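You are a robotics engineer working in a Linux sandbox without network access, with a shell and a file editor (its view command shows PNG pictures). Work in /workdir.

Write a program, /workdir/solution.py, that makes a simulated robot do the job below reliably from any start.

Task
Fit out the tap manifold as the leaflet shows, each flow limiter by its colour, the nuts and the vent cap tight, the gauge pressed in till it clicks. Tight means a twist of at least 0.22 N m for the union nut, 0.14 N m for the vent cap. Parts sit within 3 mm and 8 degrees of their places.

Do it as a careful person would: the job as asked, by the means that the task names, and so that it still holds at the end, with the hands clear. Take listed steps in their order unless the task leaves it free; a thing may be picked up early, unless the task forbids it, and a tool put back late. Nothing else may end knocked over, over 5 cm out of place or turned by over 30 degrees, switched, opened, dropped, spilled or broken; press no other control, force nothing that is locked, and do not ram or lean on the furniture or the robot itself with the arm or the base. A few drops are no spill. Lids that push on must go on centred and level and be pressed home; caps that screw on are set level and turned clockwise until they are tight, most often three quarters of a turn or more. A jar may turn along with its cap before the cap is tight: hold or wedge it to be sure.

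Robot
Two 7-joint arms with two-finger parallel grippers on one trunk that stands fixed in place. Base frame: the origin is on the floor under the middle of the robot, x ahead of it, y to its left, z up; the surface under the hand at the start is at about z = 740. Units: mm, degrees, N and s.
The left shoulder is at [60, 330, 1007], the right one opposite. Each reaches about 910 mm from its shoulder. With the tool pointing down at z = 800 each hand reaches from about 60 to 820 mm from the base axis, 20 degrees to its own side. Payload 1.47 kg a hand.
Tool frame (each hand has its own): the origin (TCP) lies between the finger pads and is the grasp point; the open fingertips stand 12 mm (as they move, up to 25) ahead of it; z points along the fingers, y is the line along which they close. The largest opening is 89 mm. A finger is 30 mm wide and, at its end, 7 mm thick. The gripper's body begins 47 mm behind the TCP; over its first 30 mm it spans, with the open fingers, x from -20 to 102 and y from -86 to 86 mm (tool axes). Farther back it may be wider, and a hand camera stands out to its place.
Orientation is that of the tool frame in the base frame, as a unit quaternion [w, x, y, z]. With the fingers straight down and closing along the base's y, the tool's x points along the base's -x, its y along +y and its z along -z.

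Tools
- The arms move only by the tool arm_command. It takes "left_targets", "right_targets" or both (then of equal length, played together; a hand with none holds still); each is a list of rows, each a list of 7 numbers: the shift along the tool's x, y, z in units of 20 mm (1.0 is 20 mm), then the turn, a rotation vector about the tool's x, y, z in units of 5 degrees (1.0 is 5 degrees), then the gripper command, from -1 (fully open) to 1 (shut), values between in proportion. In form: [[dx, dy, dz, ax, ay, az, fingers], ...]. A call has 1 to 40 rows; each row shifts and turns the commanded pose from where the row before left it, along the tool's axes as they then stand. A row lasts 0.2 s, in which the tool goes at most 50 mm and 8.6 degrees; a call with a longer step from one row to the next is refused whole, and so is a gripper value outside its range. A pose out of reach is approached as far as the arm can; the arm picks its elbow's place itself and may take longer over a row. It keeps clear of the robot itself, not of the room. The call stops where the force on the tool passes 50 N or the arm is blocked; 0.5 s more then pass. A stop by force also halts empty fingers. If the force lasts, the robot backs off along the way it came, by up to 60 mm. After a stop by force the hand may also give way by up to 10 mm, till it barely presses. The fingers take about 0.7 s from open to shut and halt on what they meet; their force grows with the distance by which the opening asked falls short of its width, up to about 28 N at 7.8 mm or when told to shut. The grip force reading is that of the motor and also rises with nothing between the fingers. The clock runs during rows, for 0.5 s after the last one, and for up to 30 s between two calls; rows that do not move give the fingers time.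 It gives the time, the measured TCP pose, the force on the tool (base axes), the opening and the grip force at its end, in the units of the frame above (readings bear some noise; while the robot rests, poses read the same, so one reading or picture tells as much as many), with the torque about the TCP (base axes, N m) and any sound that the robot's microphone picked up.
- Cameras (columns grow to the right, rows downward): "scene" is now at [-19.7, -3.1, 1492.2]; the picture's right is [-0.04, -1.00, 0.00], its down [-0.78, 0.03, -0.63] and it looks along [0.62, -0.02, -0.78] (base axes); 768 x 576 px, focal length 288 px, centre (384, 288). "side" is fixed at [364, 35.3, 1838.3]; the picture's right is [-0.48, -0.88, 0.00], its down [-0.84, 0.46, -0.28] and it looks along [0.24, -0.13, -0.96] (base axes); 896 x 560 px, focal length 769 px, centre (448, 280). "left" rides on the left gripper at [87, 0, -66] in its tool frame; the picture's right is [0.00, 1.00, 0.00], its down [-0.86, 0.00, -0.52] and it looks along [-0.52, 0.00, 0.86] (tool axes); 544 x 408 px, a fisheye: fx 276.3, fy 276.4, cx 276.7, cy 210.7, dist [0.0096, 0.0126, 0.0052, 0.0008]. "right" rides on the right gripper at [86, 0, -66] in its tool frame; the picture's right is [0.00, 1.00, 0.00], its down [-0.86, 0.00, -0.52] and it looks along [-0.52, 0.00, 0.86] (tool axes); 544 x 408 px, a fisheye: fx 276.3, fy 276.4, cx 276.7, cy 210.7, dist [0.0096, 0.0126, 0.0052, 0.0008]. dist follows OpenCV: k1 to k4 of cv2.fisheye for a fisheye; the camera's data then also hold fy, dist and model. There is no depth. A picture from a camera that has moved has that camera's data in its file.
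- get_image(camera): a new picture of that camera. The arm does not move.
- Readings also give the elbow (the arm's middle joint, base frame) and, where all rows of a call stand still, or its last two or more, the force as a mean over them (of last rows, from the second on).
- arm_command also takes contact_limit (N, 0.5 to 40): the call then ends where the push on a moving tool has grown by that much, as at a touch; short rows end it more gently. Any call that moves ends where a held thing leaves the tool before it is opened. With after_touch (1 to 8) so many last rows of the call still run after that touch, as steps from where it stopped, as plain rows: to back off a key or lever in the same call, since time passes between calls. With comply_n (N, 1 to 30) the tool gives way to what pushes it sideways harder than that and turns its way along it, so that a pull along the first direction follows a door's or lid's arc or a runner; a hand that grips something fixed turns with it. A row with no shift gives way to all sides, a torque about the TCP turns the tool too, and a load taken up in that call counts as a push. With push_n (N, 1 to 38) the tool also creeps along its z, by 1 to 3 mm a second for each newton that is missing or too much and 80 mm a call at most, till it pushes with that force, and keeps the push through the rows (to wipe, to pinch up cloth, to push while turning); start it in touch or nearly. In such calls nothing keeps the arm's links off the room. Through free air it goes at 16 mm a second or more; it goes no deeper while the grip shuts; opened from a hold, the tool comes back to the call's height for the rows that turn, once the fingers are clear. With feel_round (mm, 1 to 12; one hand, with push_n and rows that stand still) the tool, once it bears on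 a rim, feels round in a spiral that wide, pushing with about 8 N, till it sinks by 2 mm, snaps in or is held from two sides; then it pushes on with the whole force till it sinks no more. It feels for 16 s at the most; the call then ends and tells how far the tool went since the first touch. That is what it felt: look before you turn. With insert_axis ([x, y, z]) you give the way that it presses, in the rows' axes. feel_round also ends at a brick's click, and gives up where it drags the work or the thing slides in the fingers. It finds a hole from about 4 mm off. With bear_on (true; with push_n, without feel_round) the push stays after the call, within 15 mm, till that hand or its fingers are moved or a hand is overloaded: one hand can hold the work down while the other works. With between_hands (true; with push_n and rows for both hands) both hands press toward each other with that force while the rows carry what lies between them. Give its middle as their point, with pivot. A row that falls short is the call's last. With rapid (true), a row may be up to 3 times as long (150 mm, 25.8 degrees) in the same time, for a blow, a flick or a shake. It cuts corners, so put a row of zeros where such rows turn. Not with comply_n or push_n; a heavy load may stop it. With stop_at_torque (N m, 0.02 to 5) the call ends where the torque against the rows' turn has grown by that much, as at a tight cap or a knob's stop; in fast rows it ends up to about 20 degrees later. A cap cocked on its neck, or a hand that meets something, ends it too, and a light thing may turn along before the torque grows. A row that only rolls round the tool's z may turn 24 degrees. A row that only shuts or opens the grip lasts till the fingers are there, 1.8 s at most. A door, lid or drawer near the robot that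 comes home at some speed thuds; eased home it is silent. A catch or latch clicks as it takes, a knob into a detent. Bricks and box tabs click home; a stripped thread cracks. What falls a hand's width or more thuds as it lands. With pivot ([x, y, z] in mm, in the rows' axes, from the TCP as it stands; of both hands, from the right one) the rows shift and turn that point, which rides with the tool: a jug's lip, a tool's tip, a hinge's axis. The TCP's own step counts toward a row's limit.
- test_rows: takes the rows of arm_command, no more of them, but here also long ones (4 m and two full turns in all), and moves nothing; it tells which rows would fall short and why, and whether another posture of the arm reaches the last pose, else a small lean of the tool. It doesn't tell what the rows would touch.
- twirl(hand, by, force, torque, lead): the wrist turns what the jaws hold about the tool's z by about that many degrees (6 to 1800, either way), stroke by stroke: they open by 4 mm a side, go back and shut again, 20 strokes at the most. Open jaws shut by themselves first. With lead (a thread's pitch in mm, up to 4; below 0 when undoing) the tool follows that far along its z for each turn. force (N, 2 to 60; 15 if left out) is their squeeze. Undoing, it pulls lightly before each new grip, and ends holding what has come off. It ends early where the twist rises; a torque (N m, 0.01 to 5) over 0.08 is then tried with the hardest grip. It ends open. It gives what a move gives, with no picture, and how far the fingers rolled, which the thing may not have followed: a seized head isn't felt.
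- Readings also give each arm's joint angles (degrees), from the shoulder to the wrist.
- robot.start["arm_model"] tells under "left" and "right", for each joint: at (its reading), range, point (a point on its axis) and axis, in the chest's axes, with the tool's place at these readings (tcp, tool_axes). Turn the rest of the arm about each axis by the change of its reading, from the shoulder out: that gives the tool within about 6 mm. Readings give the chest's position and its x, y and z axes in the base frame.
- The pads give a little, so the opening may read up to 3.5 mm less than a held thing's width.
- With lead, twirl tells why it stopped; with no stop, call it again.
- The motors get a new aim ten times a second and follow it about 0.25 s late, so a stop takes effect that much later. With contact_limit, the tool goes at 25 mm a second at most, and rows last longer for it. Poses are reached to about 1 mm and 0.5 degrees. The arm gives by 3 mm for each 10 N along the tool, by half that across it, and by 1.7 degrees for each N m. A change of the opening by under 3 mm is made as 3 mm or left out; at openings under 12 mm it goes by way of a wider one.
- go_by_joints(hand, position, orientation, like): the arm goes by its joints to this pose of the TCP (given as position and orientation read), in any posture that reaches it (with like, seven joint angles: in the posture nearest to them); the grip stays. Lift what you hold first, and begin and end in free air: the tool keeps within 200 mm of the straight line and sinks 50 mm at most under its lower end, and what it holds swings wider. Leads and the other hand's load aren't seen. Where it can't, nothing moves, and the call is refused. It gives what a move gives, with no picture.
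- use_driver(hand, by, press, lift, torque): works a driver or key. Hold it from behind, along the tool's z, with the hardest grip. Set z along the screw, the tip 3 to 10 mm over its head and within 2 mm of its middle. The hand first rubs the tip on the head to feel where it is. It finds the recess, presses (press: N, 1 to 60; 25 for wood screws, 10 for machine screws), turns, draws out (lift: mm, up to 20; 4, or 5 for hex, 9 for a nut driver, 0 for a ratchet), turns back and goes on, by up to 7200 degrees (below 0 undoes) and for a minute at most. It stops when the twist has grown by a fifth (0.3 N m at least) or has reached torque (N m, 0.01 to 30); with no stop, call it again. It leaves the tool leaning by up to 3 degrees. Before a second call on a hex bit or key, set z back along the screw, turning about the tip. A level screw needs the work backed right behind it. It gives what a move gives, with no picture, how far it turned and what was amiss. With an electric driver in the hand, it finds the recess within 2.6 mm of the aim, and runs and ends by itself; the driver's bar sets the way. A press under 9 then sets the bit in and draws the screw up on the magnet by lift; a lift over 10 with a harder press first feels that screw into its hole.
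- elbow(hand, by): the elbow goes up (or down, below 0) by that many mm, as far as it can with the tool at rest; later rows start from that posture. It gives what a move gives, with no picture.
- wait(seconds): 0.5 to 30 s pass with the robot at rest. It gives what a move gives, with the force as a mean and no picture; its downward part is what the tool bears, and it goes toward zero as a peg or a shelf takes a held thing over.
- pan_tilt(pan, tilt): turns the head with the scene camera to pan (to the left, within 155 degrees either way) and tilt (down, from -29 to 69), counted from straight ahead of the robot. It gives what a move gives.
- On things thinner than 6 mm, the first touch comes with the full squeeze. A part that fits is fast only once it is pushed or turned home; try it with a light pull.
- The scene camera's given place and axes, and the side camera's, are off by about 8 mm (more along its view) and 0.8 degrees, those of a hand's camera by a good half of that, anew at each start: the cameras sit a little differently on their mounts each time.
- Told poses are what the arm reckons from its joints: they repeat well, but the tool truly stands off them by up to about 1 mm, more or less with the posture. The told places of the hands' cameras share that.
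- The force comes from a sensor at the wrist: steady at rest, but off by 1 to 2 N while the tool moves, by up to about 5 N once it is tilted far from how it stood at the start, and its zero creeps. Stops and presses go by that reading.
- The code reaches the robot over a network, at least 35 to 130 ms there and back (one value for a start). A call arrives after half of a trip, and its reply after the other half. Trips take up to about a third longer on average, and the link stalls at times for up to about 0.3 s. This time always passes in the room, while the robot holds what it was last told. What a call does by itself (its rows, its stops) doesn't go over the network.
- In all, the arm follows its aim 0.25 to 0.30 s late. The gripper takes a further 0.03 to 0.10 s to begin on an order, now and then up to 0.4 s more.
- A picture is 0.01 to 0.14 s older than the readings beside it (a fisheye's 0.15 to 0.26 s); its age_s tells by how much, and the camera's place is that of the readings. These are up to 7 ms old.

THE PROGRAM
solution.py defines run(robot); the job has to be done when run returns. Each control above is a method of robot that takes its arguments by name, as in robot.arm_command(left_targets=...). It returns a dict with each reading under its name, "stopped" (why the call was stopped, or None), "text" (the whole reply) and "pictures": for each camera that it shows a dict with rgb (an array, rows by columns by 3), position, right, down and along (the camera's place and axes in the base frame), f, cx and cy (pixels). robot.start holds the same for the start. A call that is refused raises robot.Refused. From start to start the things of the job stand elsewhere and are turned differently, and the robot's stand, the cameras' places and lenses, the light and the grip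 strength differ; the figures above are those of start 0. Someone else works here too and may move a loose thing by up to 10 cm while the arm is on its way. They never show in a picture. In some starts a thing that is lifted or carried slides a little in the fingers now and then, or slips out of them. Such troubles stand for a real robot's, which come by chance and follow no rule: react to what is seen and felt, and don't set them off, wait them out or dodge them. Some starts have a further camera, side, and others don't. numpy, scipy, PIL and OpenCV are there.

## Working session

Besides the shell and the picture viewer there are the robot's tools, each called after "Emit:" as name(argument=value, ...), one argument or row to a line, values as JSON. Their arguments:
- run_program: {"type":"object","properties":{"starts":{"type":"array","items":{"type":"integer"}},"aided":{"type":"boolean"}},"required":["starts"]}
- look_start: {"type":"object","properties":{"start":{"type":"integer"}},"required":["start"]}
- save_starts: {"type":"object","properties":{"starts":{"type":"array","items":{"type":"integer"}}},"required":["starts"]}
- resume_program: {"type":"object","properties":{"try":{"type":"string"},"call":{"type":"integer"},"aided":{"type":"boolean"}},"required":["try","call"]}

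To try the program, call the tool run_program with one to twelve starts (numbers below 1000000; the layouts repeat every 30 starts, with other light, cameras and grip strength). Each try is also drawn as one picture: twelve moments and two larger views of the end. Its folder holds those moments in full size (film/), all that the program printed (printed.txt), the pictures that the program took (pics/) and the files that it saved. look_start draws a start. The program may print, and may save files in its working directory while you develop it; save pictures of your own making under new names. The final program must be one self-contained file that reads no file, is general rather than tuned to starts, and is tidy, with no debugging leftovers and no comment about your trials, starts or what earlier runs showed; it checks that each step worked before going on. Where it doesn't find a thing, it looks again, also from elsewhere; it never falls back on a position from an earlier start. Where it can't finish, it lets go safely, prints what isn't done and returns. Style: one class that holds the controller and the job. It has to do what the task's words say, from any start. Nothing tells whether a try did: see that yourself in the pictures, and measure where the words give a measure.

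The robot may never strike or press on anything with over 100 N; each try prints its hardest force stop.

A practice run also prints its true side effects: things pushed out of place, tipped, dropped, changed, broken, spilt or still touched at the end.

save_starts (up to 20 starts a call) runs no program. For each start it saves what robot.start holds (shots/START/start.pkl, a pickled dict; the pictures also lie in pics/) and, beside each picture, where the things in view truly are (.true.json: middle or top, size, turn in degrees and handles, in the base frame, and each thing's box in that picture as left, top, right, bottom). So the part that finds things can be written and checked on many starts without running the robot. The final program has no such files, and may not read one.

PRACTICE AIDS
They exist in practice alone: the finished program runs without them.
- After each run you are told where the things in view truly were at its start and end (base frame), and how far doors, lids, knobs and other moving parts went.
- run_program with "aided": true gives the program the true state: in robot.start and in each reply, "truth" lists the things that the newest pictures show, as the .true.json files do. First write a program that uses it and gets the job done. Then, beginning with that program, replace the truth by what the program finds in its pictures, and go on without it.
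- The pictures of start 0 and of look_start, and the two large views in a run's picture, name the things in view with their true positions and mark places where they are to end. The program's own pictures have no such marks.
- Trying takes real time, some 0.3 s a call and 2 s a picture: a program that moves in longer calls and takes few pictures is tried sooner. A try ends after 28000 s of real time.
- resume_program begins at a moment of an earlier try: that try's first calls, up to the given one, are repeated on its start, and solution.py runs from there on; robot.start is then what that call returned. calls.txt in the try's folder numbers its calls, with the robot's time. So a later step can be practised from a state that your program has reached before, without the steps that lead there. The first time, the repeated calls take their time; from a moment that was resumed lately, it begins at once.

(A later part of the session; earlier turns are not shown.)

```bash
cd /workdir/src && cat c_pictures.py d_finding.py
```

```text
    # ---------------------------------------------------------------- pictures

    def make_view(self, hand, picture):
        """A picture with its brightness and its colour relative to the table's, less what the hand hides."""
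        axes = np.stack([picture['right'], picture['down'], picture['along']], 1)
        view = SimpleNamespace(hand=hand, lens=picture, told=(np.array(picture['position'], float), axes), hues={})
        self.place_camera(view, self.mounts[hand])
        logs = np.log(cv2.GaussianBlur(picture['rgb'].astype(np.float32), (0, 0), 0.7) + 6)
        hidden = np.zeros(logs.shape[:2], np.uint8)
        position, attitude = self.pose(hand)
        fill = np.array(list(itertools.product(np.linspace(0, 1, 5), repeat=3)))
        for low, high in self.gripper_boxes(self.reading[hand + '_opening'])[:-2]:
            points = position + (low + fill * (high - low)) @ attitude.T
            points = points[(points - view.position) @ view.axes[:, 2] > 10]
            cv2.fillConvexPoly(hidden, cv2.convexHull(self.project(view, points).astype(np.int32)), 1)
        rows, columns = np.indices(hidden.shape)
        in_lens = np.hypot(columns - picture['cx'], rows - picture['cy']) < 1.05 * picture['f']
        view.clear = (in_lens & (cv2.dilate(hidden, np.ones((9, 9), np.uint8)) == 0)).astype(np.float32)
        colour = np.dstack([logs[..., 0] - logs[..., 1], logs[..., 2] - logs[..., 1], logs.mean(-1)])
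        pixels = colour[::4, ::4][view.clear[::4, ::4] > 0]
        greenish = (pixels[:, 0] + pixels[:, 1] < -0.15) & (abs(pixels[:, 0] - pixels[:, 1]) < 0.45)
        colour -= np.median(pixels[greenish] if greenish.any() else pixels, 0)
        view.light = np.ascontiguousarray(colour[..., 2])
        view.strength = np.hypot(colour[..., 0], colour[..., 1])
        view.direction = np.degrees(np.arctan2(colour[..., 1], colour[..., 0]))
        return view

    @staticmethod
    def place_camera(view, mount):
        """Corrects the told place of the camera by the shift, turn and zoom of its mount."""
        position, axes = view.told
        view.position = position + axes @ mount[:3]
        view.axes = axes @ cv2.Rodrigues(np.radians(mount[3:6]))[0]
        view.zoom = 1 + mount[6] / 100

    @staticmethod
    def project(view, points):
        x, y, z = np.moveaxis((np.asarray(points, float) - view.position) @ view.axes, -1, 0)
        off = np.maximum(np.hypot(x, y), 1e-9)
        angle = np.arctan2(off, z)
        scale = view.zoom * angle * np.polyval([*view.lens['dist'][::-1], 1], angle ** 2) / off
        return np.stack([view.lens['cx'] + view.lens['f'] * x * scale,
                         view.lens['cy'] + view.lens['fy'] * y * scale], -1)

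    @staticmethod
    def unproject(view, pixel, height):
        """The point at this height that the pixel shows."""
        x = (pixel[0] - view.lens['cx']) / view.lens['f'] / view.zoom
        y = (pixel[1] - view.lens['cy']) / view.lens['fy'] / view.zoom
        angle = bent = max(np.hypot(x, y), 1e-9)
        for _ in range(6):
            angle = bent / np.polyval([*view.lens['dist'][::-1], 1], angle ** 2)
        ray = view.axes @ [x * np.sin(angle) / bent, y * np.sin(angle) / bent, np.cos(angle)]
        return view.position + ray * (height - view.position[2]) / min(ray[2], -1e-3)

    def sample(self, view, points, *layers):
        """Each layer's values at a two-dimensional array of points."""
        pixels = self.project(view, points).astype(np.float32)
        return [cv2.remap(layer, pixels, None, cv2.INTER_LINEAR) for layer in layers]

    @staticmethod
    def hue(view, name):
        """How far each pixel is of this hue, from 0 to 1; 'any' is all that differs from the table."""
        if name not in view.hues:
            if name == 'any':
                layer = np.maximum((view.strength - 0.07) / 0.08, (view.light - 0.3) / 0.2)
            elif name == 'white':
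                layer = np.minimum(Job.hue(view, 'steel'), view.light / 0.2 + 0.25)
            else:
                direction, spread, full = HUES[name]
                off = abs((view.direction - direction + 180) % 360 - 180) / spread
                layer = np.clip((view.strength / full - 0.3) / 0.7, 0, 1) * np.clip(2.5 - 2 * off, 0, 1)
            view.hues[name] = np.clip(layer, 0, 1).astype(np.float32)
        return view.hues[name]

    def match_outline(self, view, layer, body, foot, axes=np.eye(3), slack=6.0):
        """Fits the outline of a turned body to a layer; gives the score and the foot, or None if out of view."""
        middle = foot + axes[:, 2] * body[-1][1] / 2
        scale = view.lens['f'] / np.linalg.norm(middle - view.position)
        hulls = [self.project(view, foot + np.vstack([self.circle(radius) + z * UP for z in ends]) @ axes.T)
                 for *ends, radius in body]
        band, reach = int(np.ceil(4 * scale)), int(np.ceil(slack * scale))
        low = np.floor(np.vstack(hulls).min(0)).astype(int) - band - 1
        high = np.ceil(np.vstack(hulls).max(0)).astype(int) + band + 2
        if min(low - reach) < 0 or (high + reach > layer.shape[::-1]).any():
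            return None
        inside = np.zeros((high - low)[::-1], np.uint8)
        for hull in hulls:
            cv2.fillConvexPoly(inside, cv2.convexHull(((hull - low) * 16).astype(np.int32)), 1, shift=4)
        if view.clear[low[1]:high[1], low[0]:high[0]][inside > 0].mean() < 0.9:
            return None
        outside = cv2.dilate(inside, cv2.getStructuringElement(cv2.MORPH_ELLIPSE, (2 * band + 1,) * 2)) - inside
        weights = (inside / inside.sum() - outside / outside.sum()).astype(np.float32)
        window = np.s_[low[1] - reach:high[1] + reach, low[0] - reach:high[0] + reach]
        _, score, _, best = cv2.minMaxLoc(cv2.matchTemplate(layer[window] * view.clear[window], weights, cv2.TM_CCORR))
        found = self.unproject(view, self.project(view, middle) + best - reach, middle[2])
        return score, foot + found - middle

    def match_circles(self, view, centre, marks, slack=3.0, layer=None):
        """Fits level concentric edges near the centre; gives the score (1 at best) and their centre."""
        step = 0.25
        size = max(radius for radius, _ in marks) + 2
        points = self.grid(centre, size + slack, step)
        patch, = self.sample(view, points, view.light if layer is None else layer)
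        slopes = [ndimage.gaussian_filter(patch, 0.4 / step, order=order) / step for order in ((1, 0), (0, 1))]
        steepness = np.hypot(np.hypot(*slopes), 0.12)
        offsets = self.grid((0, 0, 0), size, step)
        distance = np.maximum(self.apart(offsets, (0, 0, 0)), step)
        rings = [(np.exp(-((distance - radius) / 0.6) ** 2), sign) for radius, sign in marks]
        weights = sum(sign * ring / ring.sum() for ring, sign in rings) / len(marks)
        scores = sum(cv2.matchTemplate(slope / steepness, (weights * offsets[..., axis] / distance).astype(np.float32),
                                       cv2.TM_CCORR) for axis, slope in enumerate(slopes))
        peak = np.maximum(scores - scores.max() + 0.1 * abs(scores.max()) + 1e-6, 0)
        labels, _ = ndimage.label(peak)
        middle = np.array(ndimage.center_of_mass(peak, labels, labels.flat[scores.argmax()]))
        return float(scores.max()), centre + np.append((middle - (len(scores) - 1) / 2) * step, 0)

    # ---------------------------------------------------------------- finding things

    def mosaic(self, views, height, step, layer_of, steepest=45):
        """The mean over the views of a layer on a level plane of the work area."""
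        points = self.area_grid(height, step)
        total, weight = 0, 1e-3
        for view in views:
            values, clear = self.sample(view, points, layer_of(view), view.clear)
            slant = self.apart(points, view.position) / (view.position[2] - height) / np.tan(np.radians(steepest))
            share = clear * np.clip(1.5 - slant, 0.01, 1)
            total, weight = total + share * values, weight + share
        return points, (total / weight).astype(np.float32)

    @staticmethod
    def blob_filter(image, radius):
        """The mean over a disc less the mean over the band round it."""
        size = int(radius * 1.5) + 2
        distance = np.hypot(*np.mgrid[-size:size + 1, -size:size + 1])
        disc, band = distance <= radius, (distance > radius) & (distance <= size)
        return cv2.filter2D(image, -1, (disc / disc.sum() - band / band.sum()).astype(np.float32))

    def find_manifold(self, views):
        """The six sockets: a row of four dark bores in brass, with a smaller bore at the gauge's end."""
        step = 2.0
        points, brass = self.mosaic(views, TABLE + SOCKET_HEIGHTS[1], step, lambda view: self.hue(view, 'brass'))
        _, dark = self.mosaic(views, TABLE + SOCKET_HEIGHTS[1], step, lambda view: np.clip(-view.light - 0.4, 0, 1))
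        bores = np.maximum(self.blob_filter(dark, PORT_BORE / step), 0) * cv2.blur(brass, (15, 15))
        bores = cv2.dilate(bores, np.ones((3, 3), np.uint8))
        places = (np.arange(6) - 2.5) * SOCKET_PITCH
        best = (0, None, None)
        for yaw in range(0, 180, 2):
            shifts = np.round(np.outer(places[1:5], self.heading(yaw)[:2]) / step).astype(int)
            row = np.sqrt([np.roll(bores, -shift, (0, 1)) for shift in shifts]).mean(0)
            if row.max() > best[0]:
                best = (row.max(), points.reshape(-1, 3)[row.argmax()], yaw)
        score, centre, yaw = best
        if score < 0.2:
            return None
        sockets = centre * [1, 1, 0] + np.outer(places, self.heading(yaw))
        sockets[:, 2] = TABLE + np.array(SOCKET_HEIGHTS)
        ends = [max(self.match_circles(view, end, [(GAUGE_BORE, 1)], 8)[0] for view in self.nearest(views, end, 3))
                for end in sockets[[0, 5]]]
        if ends[1] > ends[0]:
            sockets[:, :2] = sockets[::-1, :2].copy()
        return sockets

    def nearest(self, views, point, count):
        """The views that show the point most nearly from above."""
        seen = [view for view in views if self.sample(view, self.grid(point, 12, 12), view.clear)[0].min() > 0.5]
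        return sorted(seen, key=lambda view: self.apart(view.position, point))[:count]

    def on_leaflet(self, leaflet, across, up):
        """Points of the leaflet (x, y and yaw of its foot's middle), to the right of and up from that middle."""
        lean = np.radians(LEAFLET_LEAN)
        slope = self.heading(leaflet[2]) * np.sin(lean) + UP * np.cos(lean)
        return (np.array([leaflet[0], leaflet[1], TABLE + 4]) + np.multiply.outer(across, self.heading(leaflet[2] - 90))
                + np.multiply.outer(up, slope))

    def find_leaflet(self, views):
        """The leaflet's foot: the near edge of the white sheet behind the manifold."""
        step, half = 3.0, LEAFLET_WIDTH / 2
        middle = self.sockets.mean(0)
        views = [view for view in views if view.position[0] > middle[0] - 20]
        points, white = self.mosaic(views, TABLE + 4, step, lambda view: self.hue(view, 'steel'))
        behind = (points[..., 0] > middle[0] + 40) & (abs(points[..., 1] - middle[1]) < half)
        offsets = self.grid((0, 0, 0), half + 45, step)
        best = (0, None)
        for yaw in np.arange(-30, 30.1, 1.5):
            depth, across = offsets @ self.heading(yaw), abs(offsets @ self.heading(yaw - 90))
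            sheet = (depth > 0) & (depth < 12) & (across < half)
            before = (depth < 0) & (depth > -12) & (across < half)
            beside = (depth > 0) & (depth < 12) & (across > half) & (across < half + 25)
            weights = sheet / sheet.sum() - before / before.sum() - 0.2 * beside / beside.sum()
            scores = cv2.filter2D(white, -1, weights.astype(np.float32), borderType=cv2.BORDER_CONSTANT) * behind
            if scores.max() > best[0]:
                best = (scores.max(), np.append(points.reshape(-1, 3)[scores.argmax(), :2], yaw))
        return best[1] if best[0] > 0.4 else None

    def manifold_axes(self):
        along = (self.sockets[5] - self.sockets[0]) * [1, 1, 0]
        along /= np.linalg.norm(along)
        return np.array([along, np.cross(UP, along)])

    def on_manifold(self, points, half_width):
        along, across = np.moveaxis((points - self.sockets.mean(0)) @ self.manifold_axes().T, -1, 0)
        return (abs(along) < 165 + half_width) & (abs(across) < half_width)

    def under_leaflet(self, points, margin=0.0):
        offset = points - self.on_leaflet(self.leaflet, 0, 0)
        return ((offset @ self.heading(self.leaflet[2]) > -margin)
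                & (abs(offset @ self.heading(self.leaflet[2] - 90)) < LEAFLET_WIDTH / 2 + margin))

    def match_part(self, view, kind, foot, slack=6.0):
        """Fits an upright part's outline; of the gauge, that of its white dial."""
        if kind == 'gauge':
            return self.match_outline(view, self.hue(view, 'white'), [(41, 42, 20)], foot, slack=slack)
        return self.match_outline(view, self.hue(view, KINDS[kind].hue), KINDS[kind].body, foot, slack=slack)

    def find_parts(self, views):
        """All upright parts on the table: blobs of their hue whose outlines fit in several views."""
        step, found = 2.0, []
        for kind, spec in KINDS.items():
            _, top, radius = max(spec.body, key=lambda cylinder: cylinder[2])
            hue = 'white' if kind == 'gauge' else spec.hue
            points, plane = self.mosaic(views, TABLE + top - 3, step, lambda view: self.hue(view, hue))
            blobs = self.blob_filter(plane, radius / step)
            peaks = (blobs > 0.15) & (blobs == ndimage.maximum_filter(blobs, 9))
            peaks &= ~self.on_manifold(points, 30) & ~self.under_leaflet(points)
            for point in points[peaks]:
                foot = np.append(point[:2], TABLE)
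                fits = [self.match_part(view, kind, foot) for view in self.nearest(views, point, 4)]
                fits = sorted(filter(None, fits), key=lambda fit: -fit[0])[:3]
                if fits:
                    scores, feet = map(np.array, zip(*fits))
                    foot = np.average(feet, 0, np.maximum(scores, 0.01))
                    score = scores.mean() - 0.02 * self.apart(feet, foot).mean() - 0.05 * (3 - len(fits))
                    found.append(SimpleNamespace(kind=kind, foot=foot, score=score))
        parts = []
        for part in sorted(found, key=lambda part: -part.score):
            if part.score > 0.2 and all(self.apart(part.foot, other.foot) > 18 for other in parts):
                parts.append(part)
        return parts

    def find_scenery(self, views, parts):
        """Points that fill all else that stands on the table: what no view sees the table through."""
        solid, filled = True, []
        for height in range(6, 90, 7):
            points, share = self.mosaic(views, TABLE + height, 4.0, lambda view: self.hue(view, 'any'))
            solid = solid & (share > 0.93)
            filled.append(solid)
        other = filled[1] & ~self.on_manifold(points, 52) & ~self.under_leaflet(points, 10)
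        for part in parts:
            other &= self.apart(points, part.foot) > max(radius for *_, radius in KINDS[part.kind].body) + 6
        layers = [layer & other for layer in filled] + [np.zeros_like(other)]
        shells = [points[layer & ~ndimage.binary_erosion(layer & above)] * [1, 1, 0] + (TABLE + 6 + 7 * level) * UP
                  for level, (layer, above) in enumerate(zip(layers, layers[1:]))]
        return np.vstack(shells)

    def calibrate(self, hand, views):
        """Fits this hand's camera mount, and the manifold's place, to the port bores in its views."""
        views = [view for view in views if view.hand == hand]
        middle = self.sockets.mean(0) * [1, 1, 0]

        def sockets_of(guess):
            return middle + np.append(guess[7:9], 0) + (self.sockets - middle) @ self.about_vertical(guess[9]).T

        def misses(guess):
            for view in views:
                self.place_camera(view, guess[:7])
            sockets = sockets_of(guess)
            pixels = [self.project(view, sockets[port]) - pixel for view, port, pixel in sightings]
            return np.concatenate([*pixels, guess[:7] / [8, 8, 8, 1.2, 1.2, 1.2, 1]])

        guess = np.append(self.mounts[hand], (0, 0, 0))
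        for slack in (14, 4):
            sightings = []
            for view, port in itertools.product(views, range(1, 5)):
                bore = sockets_of(guess)[port]
                if self.nearest([view], bore, 1) and self.apart(view.position, bore) < 0.8 * (view.position - bore)[2]:
                    score, centre = self.match_circles(view, bore, [(PORT_BORE, 1)], slack)
                    if score > 0.5:
                        sightings.append((view, port, self.project(view, centre)))
            if len(sightings) < 6:
                raise Setback(f'the {hand} camera does not see the ports')
            guess = least_squares(misses, guess, loss='soft_l1', f_scale=0.7).x
            misses(guess)
        self.mounts[hand], self.own_sockets[hand] = guess[:7], sockets_of(guess)

    def leaflet_tints(self, view):
        """How strongly the leaflet draws each colour over each tap; all zero where its key is not seen."""
        step = 0.5
        across, up = np.meshgrid(np.arange(70, 225, step), np.arange(205, 300, step), indexing='ij')
        patch, = self.sample(view, self.on_leaflet(self.leaflet, across, up), view.lens['rgb'])
        logs = np.log(patch.astype(np.float32) + 6)
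        logs -= np.median(logs, (0, 1))
        chroma = logs - logs.mean(-1, keepdims=True)
        tints = {'blue': chroma[..., 2] - chroma[..., :2].max(-1), 'orange': chroma[..., 0] - chroma[..., 1:].max(-1),
                 'green': chroma[..., 1] - chroma[..., ::2].max(-1)}

        def around(colour, place, size, reach):
            layer = ndimage.gaussian_filter(tints[colour], size / step)
            cell = np.subtract(place, (across[0, 0], up[0, 0])) / step
            offsets = np.mgrid[-reach:reach + 0.1:step, -reach:reach + 0.1:step] / step
            return ndimage.map_coordinates(layer, offsets + cell[:, None, None], order=1)

        key = np.min([around(colour, place, 3, 25) for colour, place in LEAFLET_KEY.items()], 0)
        shift = np.array(np.unravel_index(key.argmax(), key.shape)) * step - 25
        return (key.max() > 0.08) * np.array([[around(colour, shift + place, 1.2, 1).mean() for colour in COLOURS]
                                              for place in LEAFLET_TAPS])
```

```bash
cd /workdir/src && cat e_arms.py f_planning.py
```

```text
    # ---------------------------------------------------------------- the arms

    def pose(self, hand):
        w, x, y, z = self.reading[hand + '_orientation']
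        return np.array(self.reading[hand + '_position'], float), Rotation.from_quat([x, y, z, w]).as_matrix()

    def force(self, hand):
        return np.array(self.reading[hand + '_contact_force'], float)

    def bearing(self, hand, point):
        """The direction from the hand's shoulder to the point."""
        shoulder = np.add(self.robot.start['arm_model'][hand]['point'][0], self.robot.start['chest position'])
        return np.degrees(np.arctan2(point[1] - shoulder[1], point[0] - shoulder[0]))

    def posture(self, hand, position, attitude):
        """Joint angles for this pose with the elbow up and little twist in the arm; None where out of reach."""
        model = self.robot.start['arm_model'][hand]
        position = position - np.array(self.robot.start['chest position'])
        anchors, axes = np.array(model['point']), np.array(model['axis'])
        joints = np.array([-SIDES[hand] * self.bearing(hand, position), 15, 0, 115, 0, 30, 0])
        twists = 5.0 * np.eye(7)[[2, 4]]
        for _ in range(40):
            turn, shift, points, directions = np.eye(3), np.zeros(3), [], []
            for anchor, axis, angle in zip(anchors, axes, np.radians(joints - model['at'])):
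                points.append(turn @ anchor + shift)
                directions.append(turn @ axis)
                step = cv2.Rodrigues(axis * angle)[0]
                turn, shift = turn @ step, shift + turn @ (anchor - step @ anchor)
            tcp = turn @ model['tcp'] + shift
            miss = np.append(position - tcp, 200 * cv2.Rodrigues(attitude @ model['tool_axes'] @ turn.T)[0])
            jacobian = np.vstack([np.cross(directions, tcp - points).T, 200 * np.transpose(directions), twists])
            change = np.degrees(np.linalg.solve(jacobian.T @ jacobian + 4 * np.eye(7),
                                                jacobian.T @ np.append(miss, -twists @ np.radians(joints))))
            joints += change / max(1, abs(change).max() / 20)
            if abs(change).max() < 0.3:
                break
        low, high = np.transpose(model['range'])
        easy = (joints > low + 8).all() and (joints < high - 8).all() and joints[3] > 48
        return joints if easy and np.linalg.norm(miss) < 2 else None

    def note(self, reading):
        self.reading = reading
        self.sounds += ' '.join(line for line in reading['text'].splitlines() if line.startswith('heard'))

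    def play(self, hand, steps, **options):
        """Plays steps (shift in mm, turn in degrees, in tool axes); tells whether they ran to their end."""
        self.parked.discard(hand)
        grip = 1 - 2 * self.opening[hand] / FULL_OPENING
        rows = [[*map(float, np.divide(shift, 20)), *map(float, np.divide(turn, 5)), float(grip)] for shift, turn in steps]
        for first in range(0, len(rows), 40):
            self.note(self.robot.arm_command(**{hand + '_targets': rows[first:first + 40]}, **options))
            if self.reading['stopped']:
                self.aim[hand] = self.pose(hand)
                if self.held is not None and not self.holding():
                    raise Setback(f'the {self.held.kind} slipped out of the fingers')
                return False
        return True

    def move(self, hand, position, attitude=None, step=None, **options):
        """Goes straight to a pose, more slowly with a part in the hand; tells whether the tool got there."""
        step = step or (45 if self.held is None else 22)
        start, axes = self.aim[hand]
        attitude = axes if attitude is None else attitude
        turn = Rotation.from_matrix(axes.T @ attitude).as_rotvec(degrees=True)
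        count = int(np.ceil(max(np.linalg.norm(position - start) / step, np.linalg.norm(turn) / 8, 1)))
        steps = [((position - start) / count @ axes @ cv2.Rodrigues(np.radians(turn) * row / count)[0], turn / count)
                 for row in range(count)]
        if not self.play(hand, steps, **options):
            return False
        distance, (reached, turned) = np.linalg.norm(position - start), self.pose(hand)
        arrived = np.linalg.norm(reached - position) < 4 + 0.01 * distance + 0.4 * np.linalg.norm(self.force(hand))
        trust = min(1.0, distance / 150 + np.linalg.norm(turn) / 30) if arrived else 1.0
        self.aim[hand] = position + trust * (reached - position), turned if trust > 0.5 else attitude
        return arrived

    def rise(self, hand, by, **options):
        return self.move(hand, self.aim[hand][0] + by * UP, **options)

    def swing(self, hand, centre, angle, rise=0.0, step=7.0, **options):
        """Turns the tool about the vertical through the centre; tells whether it ran to the end."""
        position, attitude = self.aim[hand]
        pivot = np.append(centre[:2], position[2])
        count = int(np.ceil(abs(angle) / step))
        vertical = UP @ attitude
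        if not self.play(hand, [(vertical * rise / count, vertical * angle / count)] * count,
                         pivot=[float(value) for value in (pivot - position) @ attitude], **options):
            return False
        turn = self.about_vertical(angle)
        self.aim[hand] = pivot + turn @ (position - pivot) + rise * UP, turn @ attitude
        return True

    def fingers(self, hand, opening):
        if opening != self.opening[hand]:
            self.opening[hand] = opening
            self.play(hand, [STILL])

    def rest(self):
        self.note(self.robot.wait(seconds=0.5))

    def see(self, hand):
        """A view of the hand's camera, with the tool's pose by the camera's place, which is the steadier reading."""
        self.rest()
        view = self.make_view(hand, self.robot.get_image(camera=hand)['pictures'][hand])
        position, attitude = self.pose(hand)
        self.lens_places[hand].append((view.told[0] - position) @ attitude)
        view.tool = self.aim[hand] = view.told[0] - attitude @ np.mean(self.lens_places[hand], 0), attitude
        return view

    def parking(self, hand):
        position = np.array([400.0, 470.0 * SIDES[hand], TABLE + 260])
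        return position, self.attitude(self.bearing(hand, position), 10)

    def twisted(self, hand, limit):
        """Whether the arm has strayed from its easy posture by more than the limit."""
        easy = self.posture(hand, *self.pose(hand))
        return easy is None or abs(easy - self.reading[hand + '_joint angles']).max() > limit

    def unwind(self, hand):
        """Goes by the joints to the parking place, in the easy posture."""
        position, attitude = self.parking(hand)
        x, y, z, w = map(float, Rotation.from_matrix(attitude).as_quat())
        self.note(self.robot.go_by_joints(hand=hand, position=position.tolist(), orientation=[w, x, y, z],
                                          like=self.posture(hand, position, attitude).tolist()))
        self.aim[hand] = self.pose(hand)

    def park(self, hand):
        if hand not in self.parked:
            self.travel(hand, *self.parking(hand))
            if self.twisted(hand, 15):
                self.unwind(hand)
            self.parked.add(hand)

    def use(self, hand):
        """Clears the way for this hand, and brings its arm back to the easy posture if it has strayed."""
        for other in SIDES:
            if other != hand or (self.held is None and self.twisted(hand, 30)):
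                self.park(other)

    # ---------------------------------------------------------------- keeping clear

    def skin(self, body, foot, axes=np.eye(3)):
        """Points on the surface of a turned body."""
        rings = [self.circle(radius, int(radius * 1.3) + 4) + height * UP
                 for bottom, top, radius in body for height in np.linspace(bottom, top, int((top - bottom) / 7) + 2)]
        return foot + np.vstack(rings) @ axes.T

    def seat(self, kind, socket):
        """Where the foot of this kind comes to rest at the socket."""
        return self.sockets[socket] + FITS[kind].rest * UP

    def obstacles(self, but=None):
        """Points on all that the hands must not meet; but names a part or a socket to leave out."""
        clouds = [self.scenery]
        if self.leaflet is not None:
            across, up = np.meshgrid(np.linspace(-0.5, 0.5, 43) * LEAFLET_WIDTH, np.linspace(0, LEAFLET_LENGTH, 31))
            clouds.append(self.on_leaflet(self.leaflet, across.ravel(), up.ravel()))
        if self.sockets is not None:
            middle = np.append(self.sockets.mean(0)[:2], TABLE)
            for half_length, half_width, heights in ((208, 46, [4]), (196, 17, [12, 22, 32, 43])):
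                along, across, height = np.meshgrid(np.linspace(-half_length, half_length, 53),
                                                    np.linspace(-half_width, half_width, half_width // 4), heights)
                clouds.append(middle + np.stack([along, across, height], -1).reshape(-1, 3)
                              @ np.vstack([self.manifold_axes(), UP]))
            for socket, top in enumerate(self.sockets):
                if socket != but:
                    clouds.append(self.skin([(-24, 0, 12.5)], top))
                    clouds += [self.skin(KINDS[kind].body, self.seat(kind, socket)) for kind in self.fitted[socket]]
        clouds += [self.skin(KINDS[part.kind].body, part.foot) for part in self.parts if part is not but]
        return np.vstack(clouds)

    def clearance(self, cloud, position, attitude, opening, laden=False):
        """The least distance from the hand, and from what it holds if laden, to the cloud; 30 at the most."""
        boxes = self.gripper_boxes(opening)
        if laden and self.held is not None:
            load = self.skin(KINDS[self.held.kind].body, self.held.foot, self.held.axes)
            boxes = np.vstack([boxes, [[load.min(0), load.max(0)]]])
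        near = (cloud - position) @ attitude
        near = near[((near > boxes.min((0, 1)) - 30) & (near < boxes.max((0, 1)) + 30)).all(1)]
        beyond = abs(near[:, None] - boxes.mean(1)) - (boxes[:, 1] - boxes[:, 0]) / 2
        distances = np.linalg.norm(np.maximum(beyond, 0), axis=-1) + np.minimum(beyond.max(-1), 0)
        return distances.min(initial=30)

    def travel(self, hand, position, attitude):
        """Goes up, across at the lowest level that is clear, and down to the pose."""
        cloud, opening = self.obstacles(), self.reading[hand + '_opening']
        start, axes = self.aim[hand]
        turn = Rotation.from_matrix(axes.T @ attitude).as_rotvec()

        def clear_at(level, corners):
            for begin, end, (low, high) in zip(corners, corners[1:], ((0, 1),) if len(corners) == 2 else ((0, 1), (1, 1))):
                count = int(max(self.apart(begin, end) / 20, np.linalg.norm(turn) / 0.15)) + 2
                for share in np.linspace(0, 1, count):
                    point = np.append((begin + share * (end - begin))[:2], level)
                    turned = axes @ cv2.Rodrigues(turn * (low + share * (high - low)))[0]
                    if self.clearance(cloud, point, turned, opening, laden=True) < 9:
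                        return False
            return True

        lowest = max(start[2], position[2])
        detour = np.array([min(start[0], position[0], 600), (start[1] + position[1]) / 2, 0])
        routes = [(lowest + extra, corners) for corners in ([start, position], [start, detour, position])
                  for extra in np.arange(0, max(TABLE + 215 - lowest, 1), 12)]
        level, corners = next((route for route in routes if clear_at(*route)), routes[-1])
        arrived = level - start[2] < 1 or self.rise(hand, level - start[2]) or self.pose(hand)[0][2] > level - 10
        for corner in corners[1:]:
            arrived = arrived and self.move(hand, np.append(corner[:2], level), attitude)
        if not (arrived and (level - position[2] < 1 or self.move(hand, position))):
            raise Setback(f'the {hand} hand did not get through')

    def grasp_pose(self, kind, foot, yaw, tilt):
        """The tool's pose that holds an upright part with its foot there."""
        height, ahead = KINDS[kind].grasp
        ahead = np.clip(2.5 / np.tan(np.radians(max(tilt, 1))), ahead, 13)
        attitude = self.attitude(yaw, tilt)
        corner = attitude @ [-15, 0, self.fingertip(KINDS[kind].width)]
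        return foot + height * UP - ahead * self.heading(yaw) - corner, attitude

    def awkwardness(self, hand, cloud, position, attitude, opening):
        """What a pose costs for its twist of the arm and its lack of room; infinite where it cannot be used."""
        room = self.clearance(cloud, position, attitude, opening)
        joints = self.posture(hand, position, attitude) if room > -3 else None
        if joints is None or self.posture(hand, np.append(position[:2], TABLE + 160), attitude) is None:
            return np.inf
        return (max(0, 9 - room) / 3) ** 2 + (joints[4] / 45) ** 2 + (max(0, 65 - joints[3]) / 15) ** 2

    def best_yaw(self, hand, kind, foot, tilt, cloud):
        """The cheapest way to hold the part there at this tilt, as (cost, yaw)."""
        best = (np.inf, None)
        for off in sorted(range(-84, 85, 12), key=abs):
            if (off / 50) ** 2 < best[0]:
                yaw = self.bearing(hand, foot) + off
                pose = self.grasp_pose(kind, foot, yaw, tilt)
                cost = (off / 50) ** 2 + self.awkwardness(hand, cloud, *pose, KINDS[kind].width + 12)
                best = min(best, (cost, yaw), key=lambda choice: choice[0])
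        return best

    def plan_carry(self, part, goal, socket=None, hands=SIDES):
        """The hand, the tilt, and the yaws at both ends to carry a part's foot to the goal; None if there is none."""
        source, target = self.obstacles(but=part), self.obstacles(but=part if socket is None else socket)
        best = SimpleNamespace(cost=np.inf)
        for hand, tilt in itertools.product(hands, (15, 5, 25, 32, 39, 46)):
            cost = ((tilt - 15) / 15) ** 2
            if cost < best.cost:
                there, goal_yaw = self.best_yaw(hand, part.kind, goal, tilt, target)
                if cost + there < best.cost:
                    here, yaw = self.best_yaw(hand, part.kind, part.foot, tilt, source)
                    if cost + there + here < best.cost:
                        best = SimpleNamespace(cost=cost + there + here, hand=hand, tilt=tilt, yaw=yaw, goal_yaw=goal_yaw)
        return best if best.cost < np.inf else None

    def free_spot(self, near):
        """A bare place on the table before the manifold, near the point and in easy reach of both hands."""
        spots = self.grid((490, 0, TABLE), 100, 20).reshape(-1, 3)
        cloud = self.obstacles()
        cloud = cloud[cloud[:, 0] < 700]
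        room = np.array([self.apart(cloud, spot).min(initial=80) for spot in spots])
        return spots[np.argmax(room - 0.05 * self.apart(spots, near))]

    def camera_pose(self, hand, place, yaw, tilt):
        """The tool's pose that puts its camera at this place."""
        start = self.robot.start
        w, x, y, z = start[hand + '_orientation']
        offset = Rotation.from_quat([x, y, z, w]).inv().apply(
            np.subtract(start['pictures'][hand]['position'], start[hand + '_position']))
        attitude = self.attitude(yaw, tilt)
        return place - attitude @ offset, attitude

    def look_at(self, hand, point, yaw, tilt, height=135):
        """A close view of the point from as nearly above as the hand gets; None if it gets nowhere near."""
        cloud, opening = self.obstacles(), self.reading[hand + '_opening']
        for ahead, extra in itertools.product((0, 25, -25, 50, -50), range(0, 151, 15)):
            back = (height + extra) * np.tan(np.radians(max(0, tilt - 27))) - ahead
            pose = self.camera_pose(hand, point + (height + extra) * UP - back * self.heading(yaw), yaw, tilt)
            if self.clearance(cloud, *pose, opening, laden=True) > 12 and self.posture(hand, *pose) is not None:
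                self.travel(hand, *pose)
                return self.see(hand)
        return None
```

```bash
cd /workdir/src && cat g_survey.py h_handling.py
```

```text
    # ---------------------------------------------------------------- getting to know the place

    def overview(self):
        """Views of the whole work area from above, from other places each time."""
        shift = (0, -35, 20)[self.surveys % 3]
        self.surveys += 1
        views = []
        for hand, side in SIDES.items():
            self.use(hand)
            self.fingers(hand, 20)
            for lane, y in enumerate((400, 240, 80)):
                for x, tilt in ((400, 8), (560, 20), (725, 30))[::(-1) ** lane]:
                    position = np.array([x - abs(shift) * (x > 400), side * (y + shift), TABLE + 180])
                    self.travel(hand, position, self.attitude(self.bearing(hand, position), tilt))
                    views.append(self.see(hand))
        return views

    def take_stock(self, views):
        """Notes the loose parts and whatever else stands about."""
        parts = self.find_parts(views)
        self.parts = []
        for kind, spec in KINDS.items():
            wanted = spec.count - sum(kind in fitted for fitted in self.fitted)
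            self.parts += [part for part in parts if part.kind == kind][:wanted]
        self.scenery = self.find_scenery(views, self.parts)

    def get_bearings(self):
        """Finds the manifold and the leaflet, calibrates both hand cameras on the ports, and finds the parts."""
        views = []
        while self.leaflet is None:
            if self.surveys == 3:
                raise Setback('the manifold and its leaflet were not found')
            views += self.overview()
            self.sockets = self.find_manifold(views)
            self.leaflet = None if self.sockets is None else self.find_leaflet(views)
        for hand in ('right', 'left'):
            self.use(hand)
            ports = sorted(self.sockets[1:5], key=lambda port: -SIDES[hand] * port[1])
            for port, off, tilt, height in ((0, -40, 15, 135), (1, 0, 32, 135), (0, 40, 15, 135),
                                            (0, 0, 5, 200), (2, 0, 28, 200)):
                view = self.look_at(hand, ports[port], self.bearing(hand, ports[port]) + off, tilt, height)
                views += [view] if view else []
            self.calibrate(hand, views)
        self.sockets = np.mean(list(self.own_sockets.values()), 0)
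        leaflet = self.find_leaflet(views)
        self.leaflet = self.leaflet if leaflet is None else leaflet
        self.take_stock(views)

    def read_leaflet(self):
        """The limiters' colours for the four taps, from step 3 of the leaflet."""
        panel = self.on_leaflet(self.leaflet, 140, 250)
        orders = set(itertools.permutations([colour for colour, count in COLOURS.items() for _ in range(count)]))
        tints = np.zeros((4, len(COLOURS)))
        for distance, hand in itertools.product((210, 170), sorted(SIDES, key=lambda hand: -SIDES[hand] * panel[1])):
            yaw = self.bearing(hand, panel)
            pose = self.camera_pose(hand, panel + distance * (0.67 * UP - 0.74 * self.heading(yaw)), yaw, 58)
            if self.posture(hand, *pose) is not None and self.clearance(self.obstacles(), *pose, 20) > 25:
                self.use(hand)
                self.travel(hand, *pose)
                tints += self.leaflet_tints(self.see(hand))
                self.park(hand)
            ranked = sorted((sum(tap[list(COLOURS).index(colour)] for tap, colour in zip(tints, order)), order)
                            for order in orders)
            if ranked[-1][0] - ranked[-2][0] > 0.15:
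                break
        if not tints.any():
            raise Setback('the leaflet could not be read')
        return ranked[-1][1]

    # ---------------------------------------------------------------- handling a part

    def match_top(self, view, kind, foot, slack):
        """Fits the circles on an upright part's top; gives the score and the foot."""
        spec = KINDS[kind]
        top = spec.body[-1][1] * UP
        score, centre = self.match_circles(view, foot + top, spec.marks, slack,
                                           self.hue(view, 'red') if kind == 'cap' else None)
        return score, centre - top

    def confirm(self, part, plan):
        """Looks closely at a part and notes where it stands; tells whether it is there."""
        for height in (135, 170):
            view = self.look_at(plan.hand, part.foot + KINDS[part.kind].body[-1][1] * UP, plan.yaw, min(plan.tilt, 27), height)
            outline = view and self.match_part(view, part.kind, part.foot, slack=12)
            if outline and outline[0] > 0.35:
                score, foot = self.match_top(view, part.kind, outline[1], 3)
                if score > 0.35:
                    part.foot = foot
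                    return True
        return False

    def holding(self):
        held = self.held
        return abs(self.reading[held.hand + '_opening'] - KINDS[held.kind].width) < 2.5

    def held_foot(self):
        position, attitude = self.pose(self.held.hand)
        return position + attitude @ self.held.foot

    def seen_in_hand(self, view):
        """The score of the held part's top in a view, and how far it seems off its place, in tool axes."""
        position, attitude = view.tool
        score, foot = self.match_top(view, self.held.kind, position + attitude @ self.held.foot, 5)
        return score, (foot - position) @ attitude - self.held.foot

    def pick(self, part, plan):
        hand, spec = plan.hand, KINDS[part.kind]
        self.use(hand)
        self.fingers(hand, spec.width + 12)
        if not self.confirm(part, plan):
            raise Setback(f'the {part.kind} is not where it was')
        position, attitude = self.grasp_pose(part.kind, part.foot, plan.yaw, plan.tilt)
        self.travel(hand, position + (spec.body[-1][1] - spec.grasp[0] + 12) * UP, attitude)
        if not self.move(hand, position, step=8, contact_limit=5):
            raise Setback(f'the fingers met something at the {part.kind}')
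        self.fingers(hand, 0)
        view = self.see(hand)
        position, attitude = view.tool
        self.held = SimpleNamespace(hand=hand, kind=part.kind, foot=(part.foot - position) @ attitude * [1, 0, 1],
                                    axes=attitude.T, tilt=plan.tilt, yaw=plan.yaw)
        self.parts = [other for other in self.parts if other is not part]
        score, self.held.seen = self.seen_in_hand(view)
        if not self.holding():
            self.release()
            raise Setback(f'the {part.kind} was not gripped well')

    def release(self):
        """Opens the fingers and lifts them clear of the part."""
        hand, spec = self.held.hand, KINDS[self.held.kind]
        self.held = None
        self.fingers(hand, spec.width + 10)
        self.rise(hand, spec.body[-1][1] - spec.grasp[0] + 10, step=15)

    def carry_pose(self, foot, yaw):
        attitude = self.attitude(yaw, self.held.tilt)
        return foot - attitude @ self.held.foot, attitude

    def lead(self, foot, step=1.2, limit=3.0):
        """Leads the held part's foot gently to a place; tells whether it got there without bearing on anything."""
        hand = self.held.hand
        before = self.force(hand)
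        arrived = self.move(hand, foot - self.aim[hand][1] @ self.held.foot, step=step, contact_limit=limit)
        return arrived and (self.force(hand) - before)[2] < 2

    def set_down(self, spot, yaw):
        """Stands the held part on the table."""
        kind = self.held.kind
        self.travel(self.held.hand, *self.carry_pose(spot + 15 * UP, yaw))
        self.lead(spot - 4 * UP, step=1.5)
        self.release()
        self.parts.append(SimpleNamespace(kind=kind, foot=spot, score=1.0))

    def relay(self, part):
        """Moves a part to where both hands reach it."""
        spot = self.free_spot(part.foot)
        plan = self.plan_carry(part, spot)
        if plan is None:
            raise Setback(f'the {part.kind} is out of reach')
        self.pick(part, plan)
        self.set_down(spot, plan.goal_yaw)

    def aim_at(self, socket, yaw):
        """Looks at the socket past the held part; gives the point to lead the part to, at the socket's top."""
        hand, fit = self.held.hand, FITS[self.held.kind]
        top = self.own_sockets[hand][socket]
        marks, height = fit.guide or (None, 0)
        view = self.look_at(hand, top + height * UP, yaw, self.held.tilt)
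        if view is None:
            raise Setback('the socket cannot be looked at')
        score, seen = self.seen_in_hand(view)
        if not self.holding():
            raise Setback(f'the {self.held.kind} has slid in the fingers')
        if marks is None:
            return top
        score, centre = self.match_circles(view, top + height * UP, marks, 3.5)
        if score < 0.35:
            raise Setback(f'the place for the {self.held.kind} does not look right')
        return centre - height * UP

    def enter(self, target, yaw):
        """Leads the held part into or onto its place, feeling round where it bears on a rim; gives that place."""
        hand, fit = self.held.hand, FITS[self.held.kind]
        self.travel(hand, *self.carry_pose(target + (fit.entry + 14) * UP, yaw))
        self.move(hand, self.carry_pose(target + (fit.entry + 3) * UP, yaw)[0], step=8, contact_limit=4)
        if not self.lead(target + fit.led * UP) and self.held_foot()[2] > target[2] + fit.led + 1:
            self.play(hand, [STILL] * 2, push_n=5, feel_round=4, insert_axis=(-UP @ self.aim[hand][1]).tolist())
            self.aim[hand] = self.pose(hand)
        foot = self.held_foot()
        if not self.holding() or foot[2] > target[2] + fit.led + 2:
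            raise Setback(f'the {self.held.kind} did not go in')
        return np.append(foot[:2], target[2])
```

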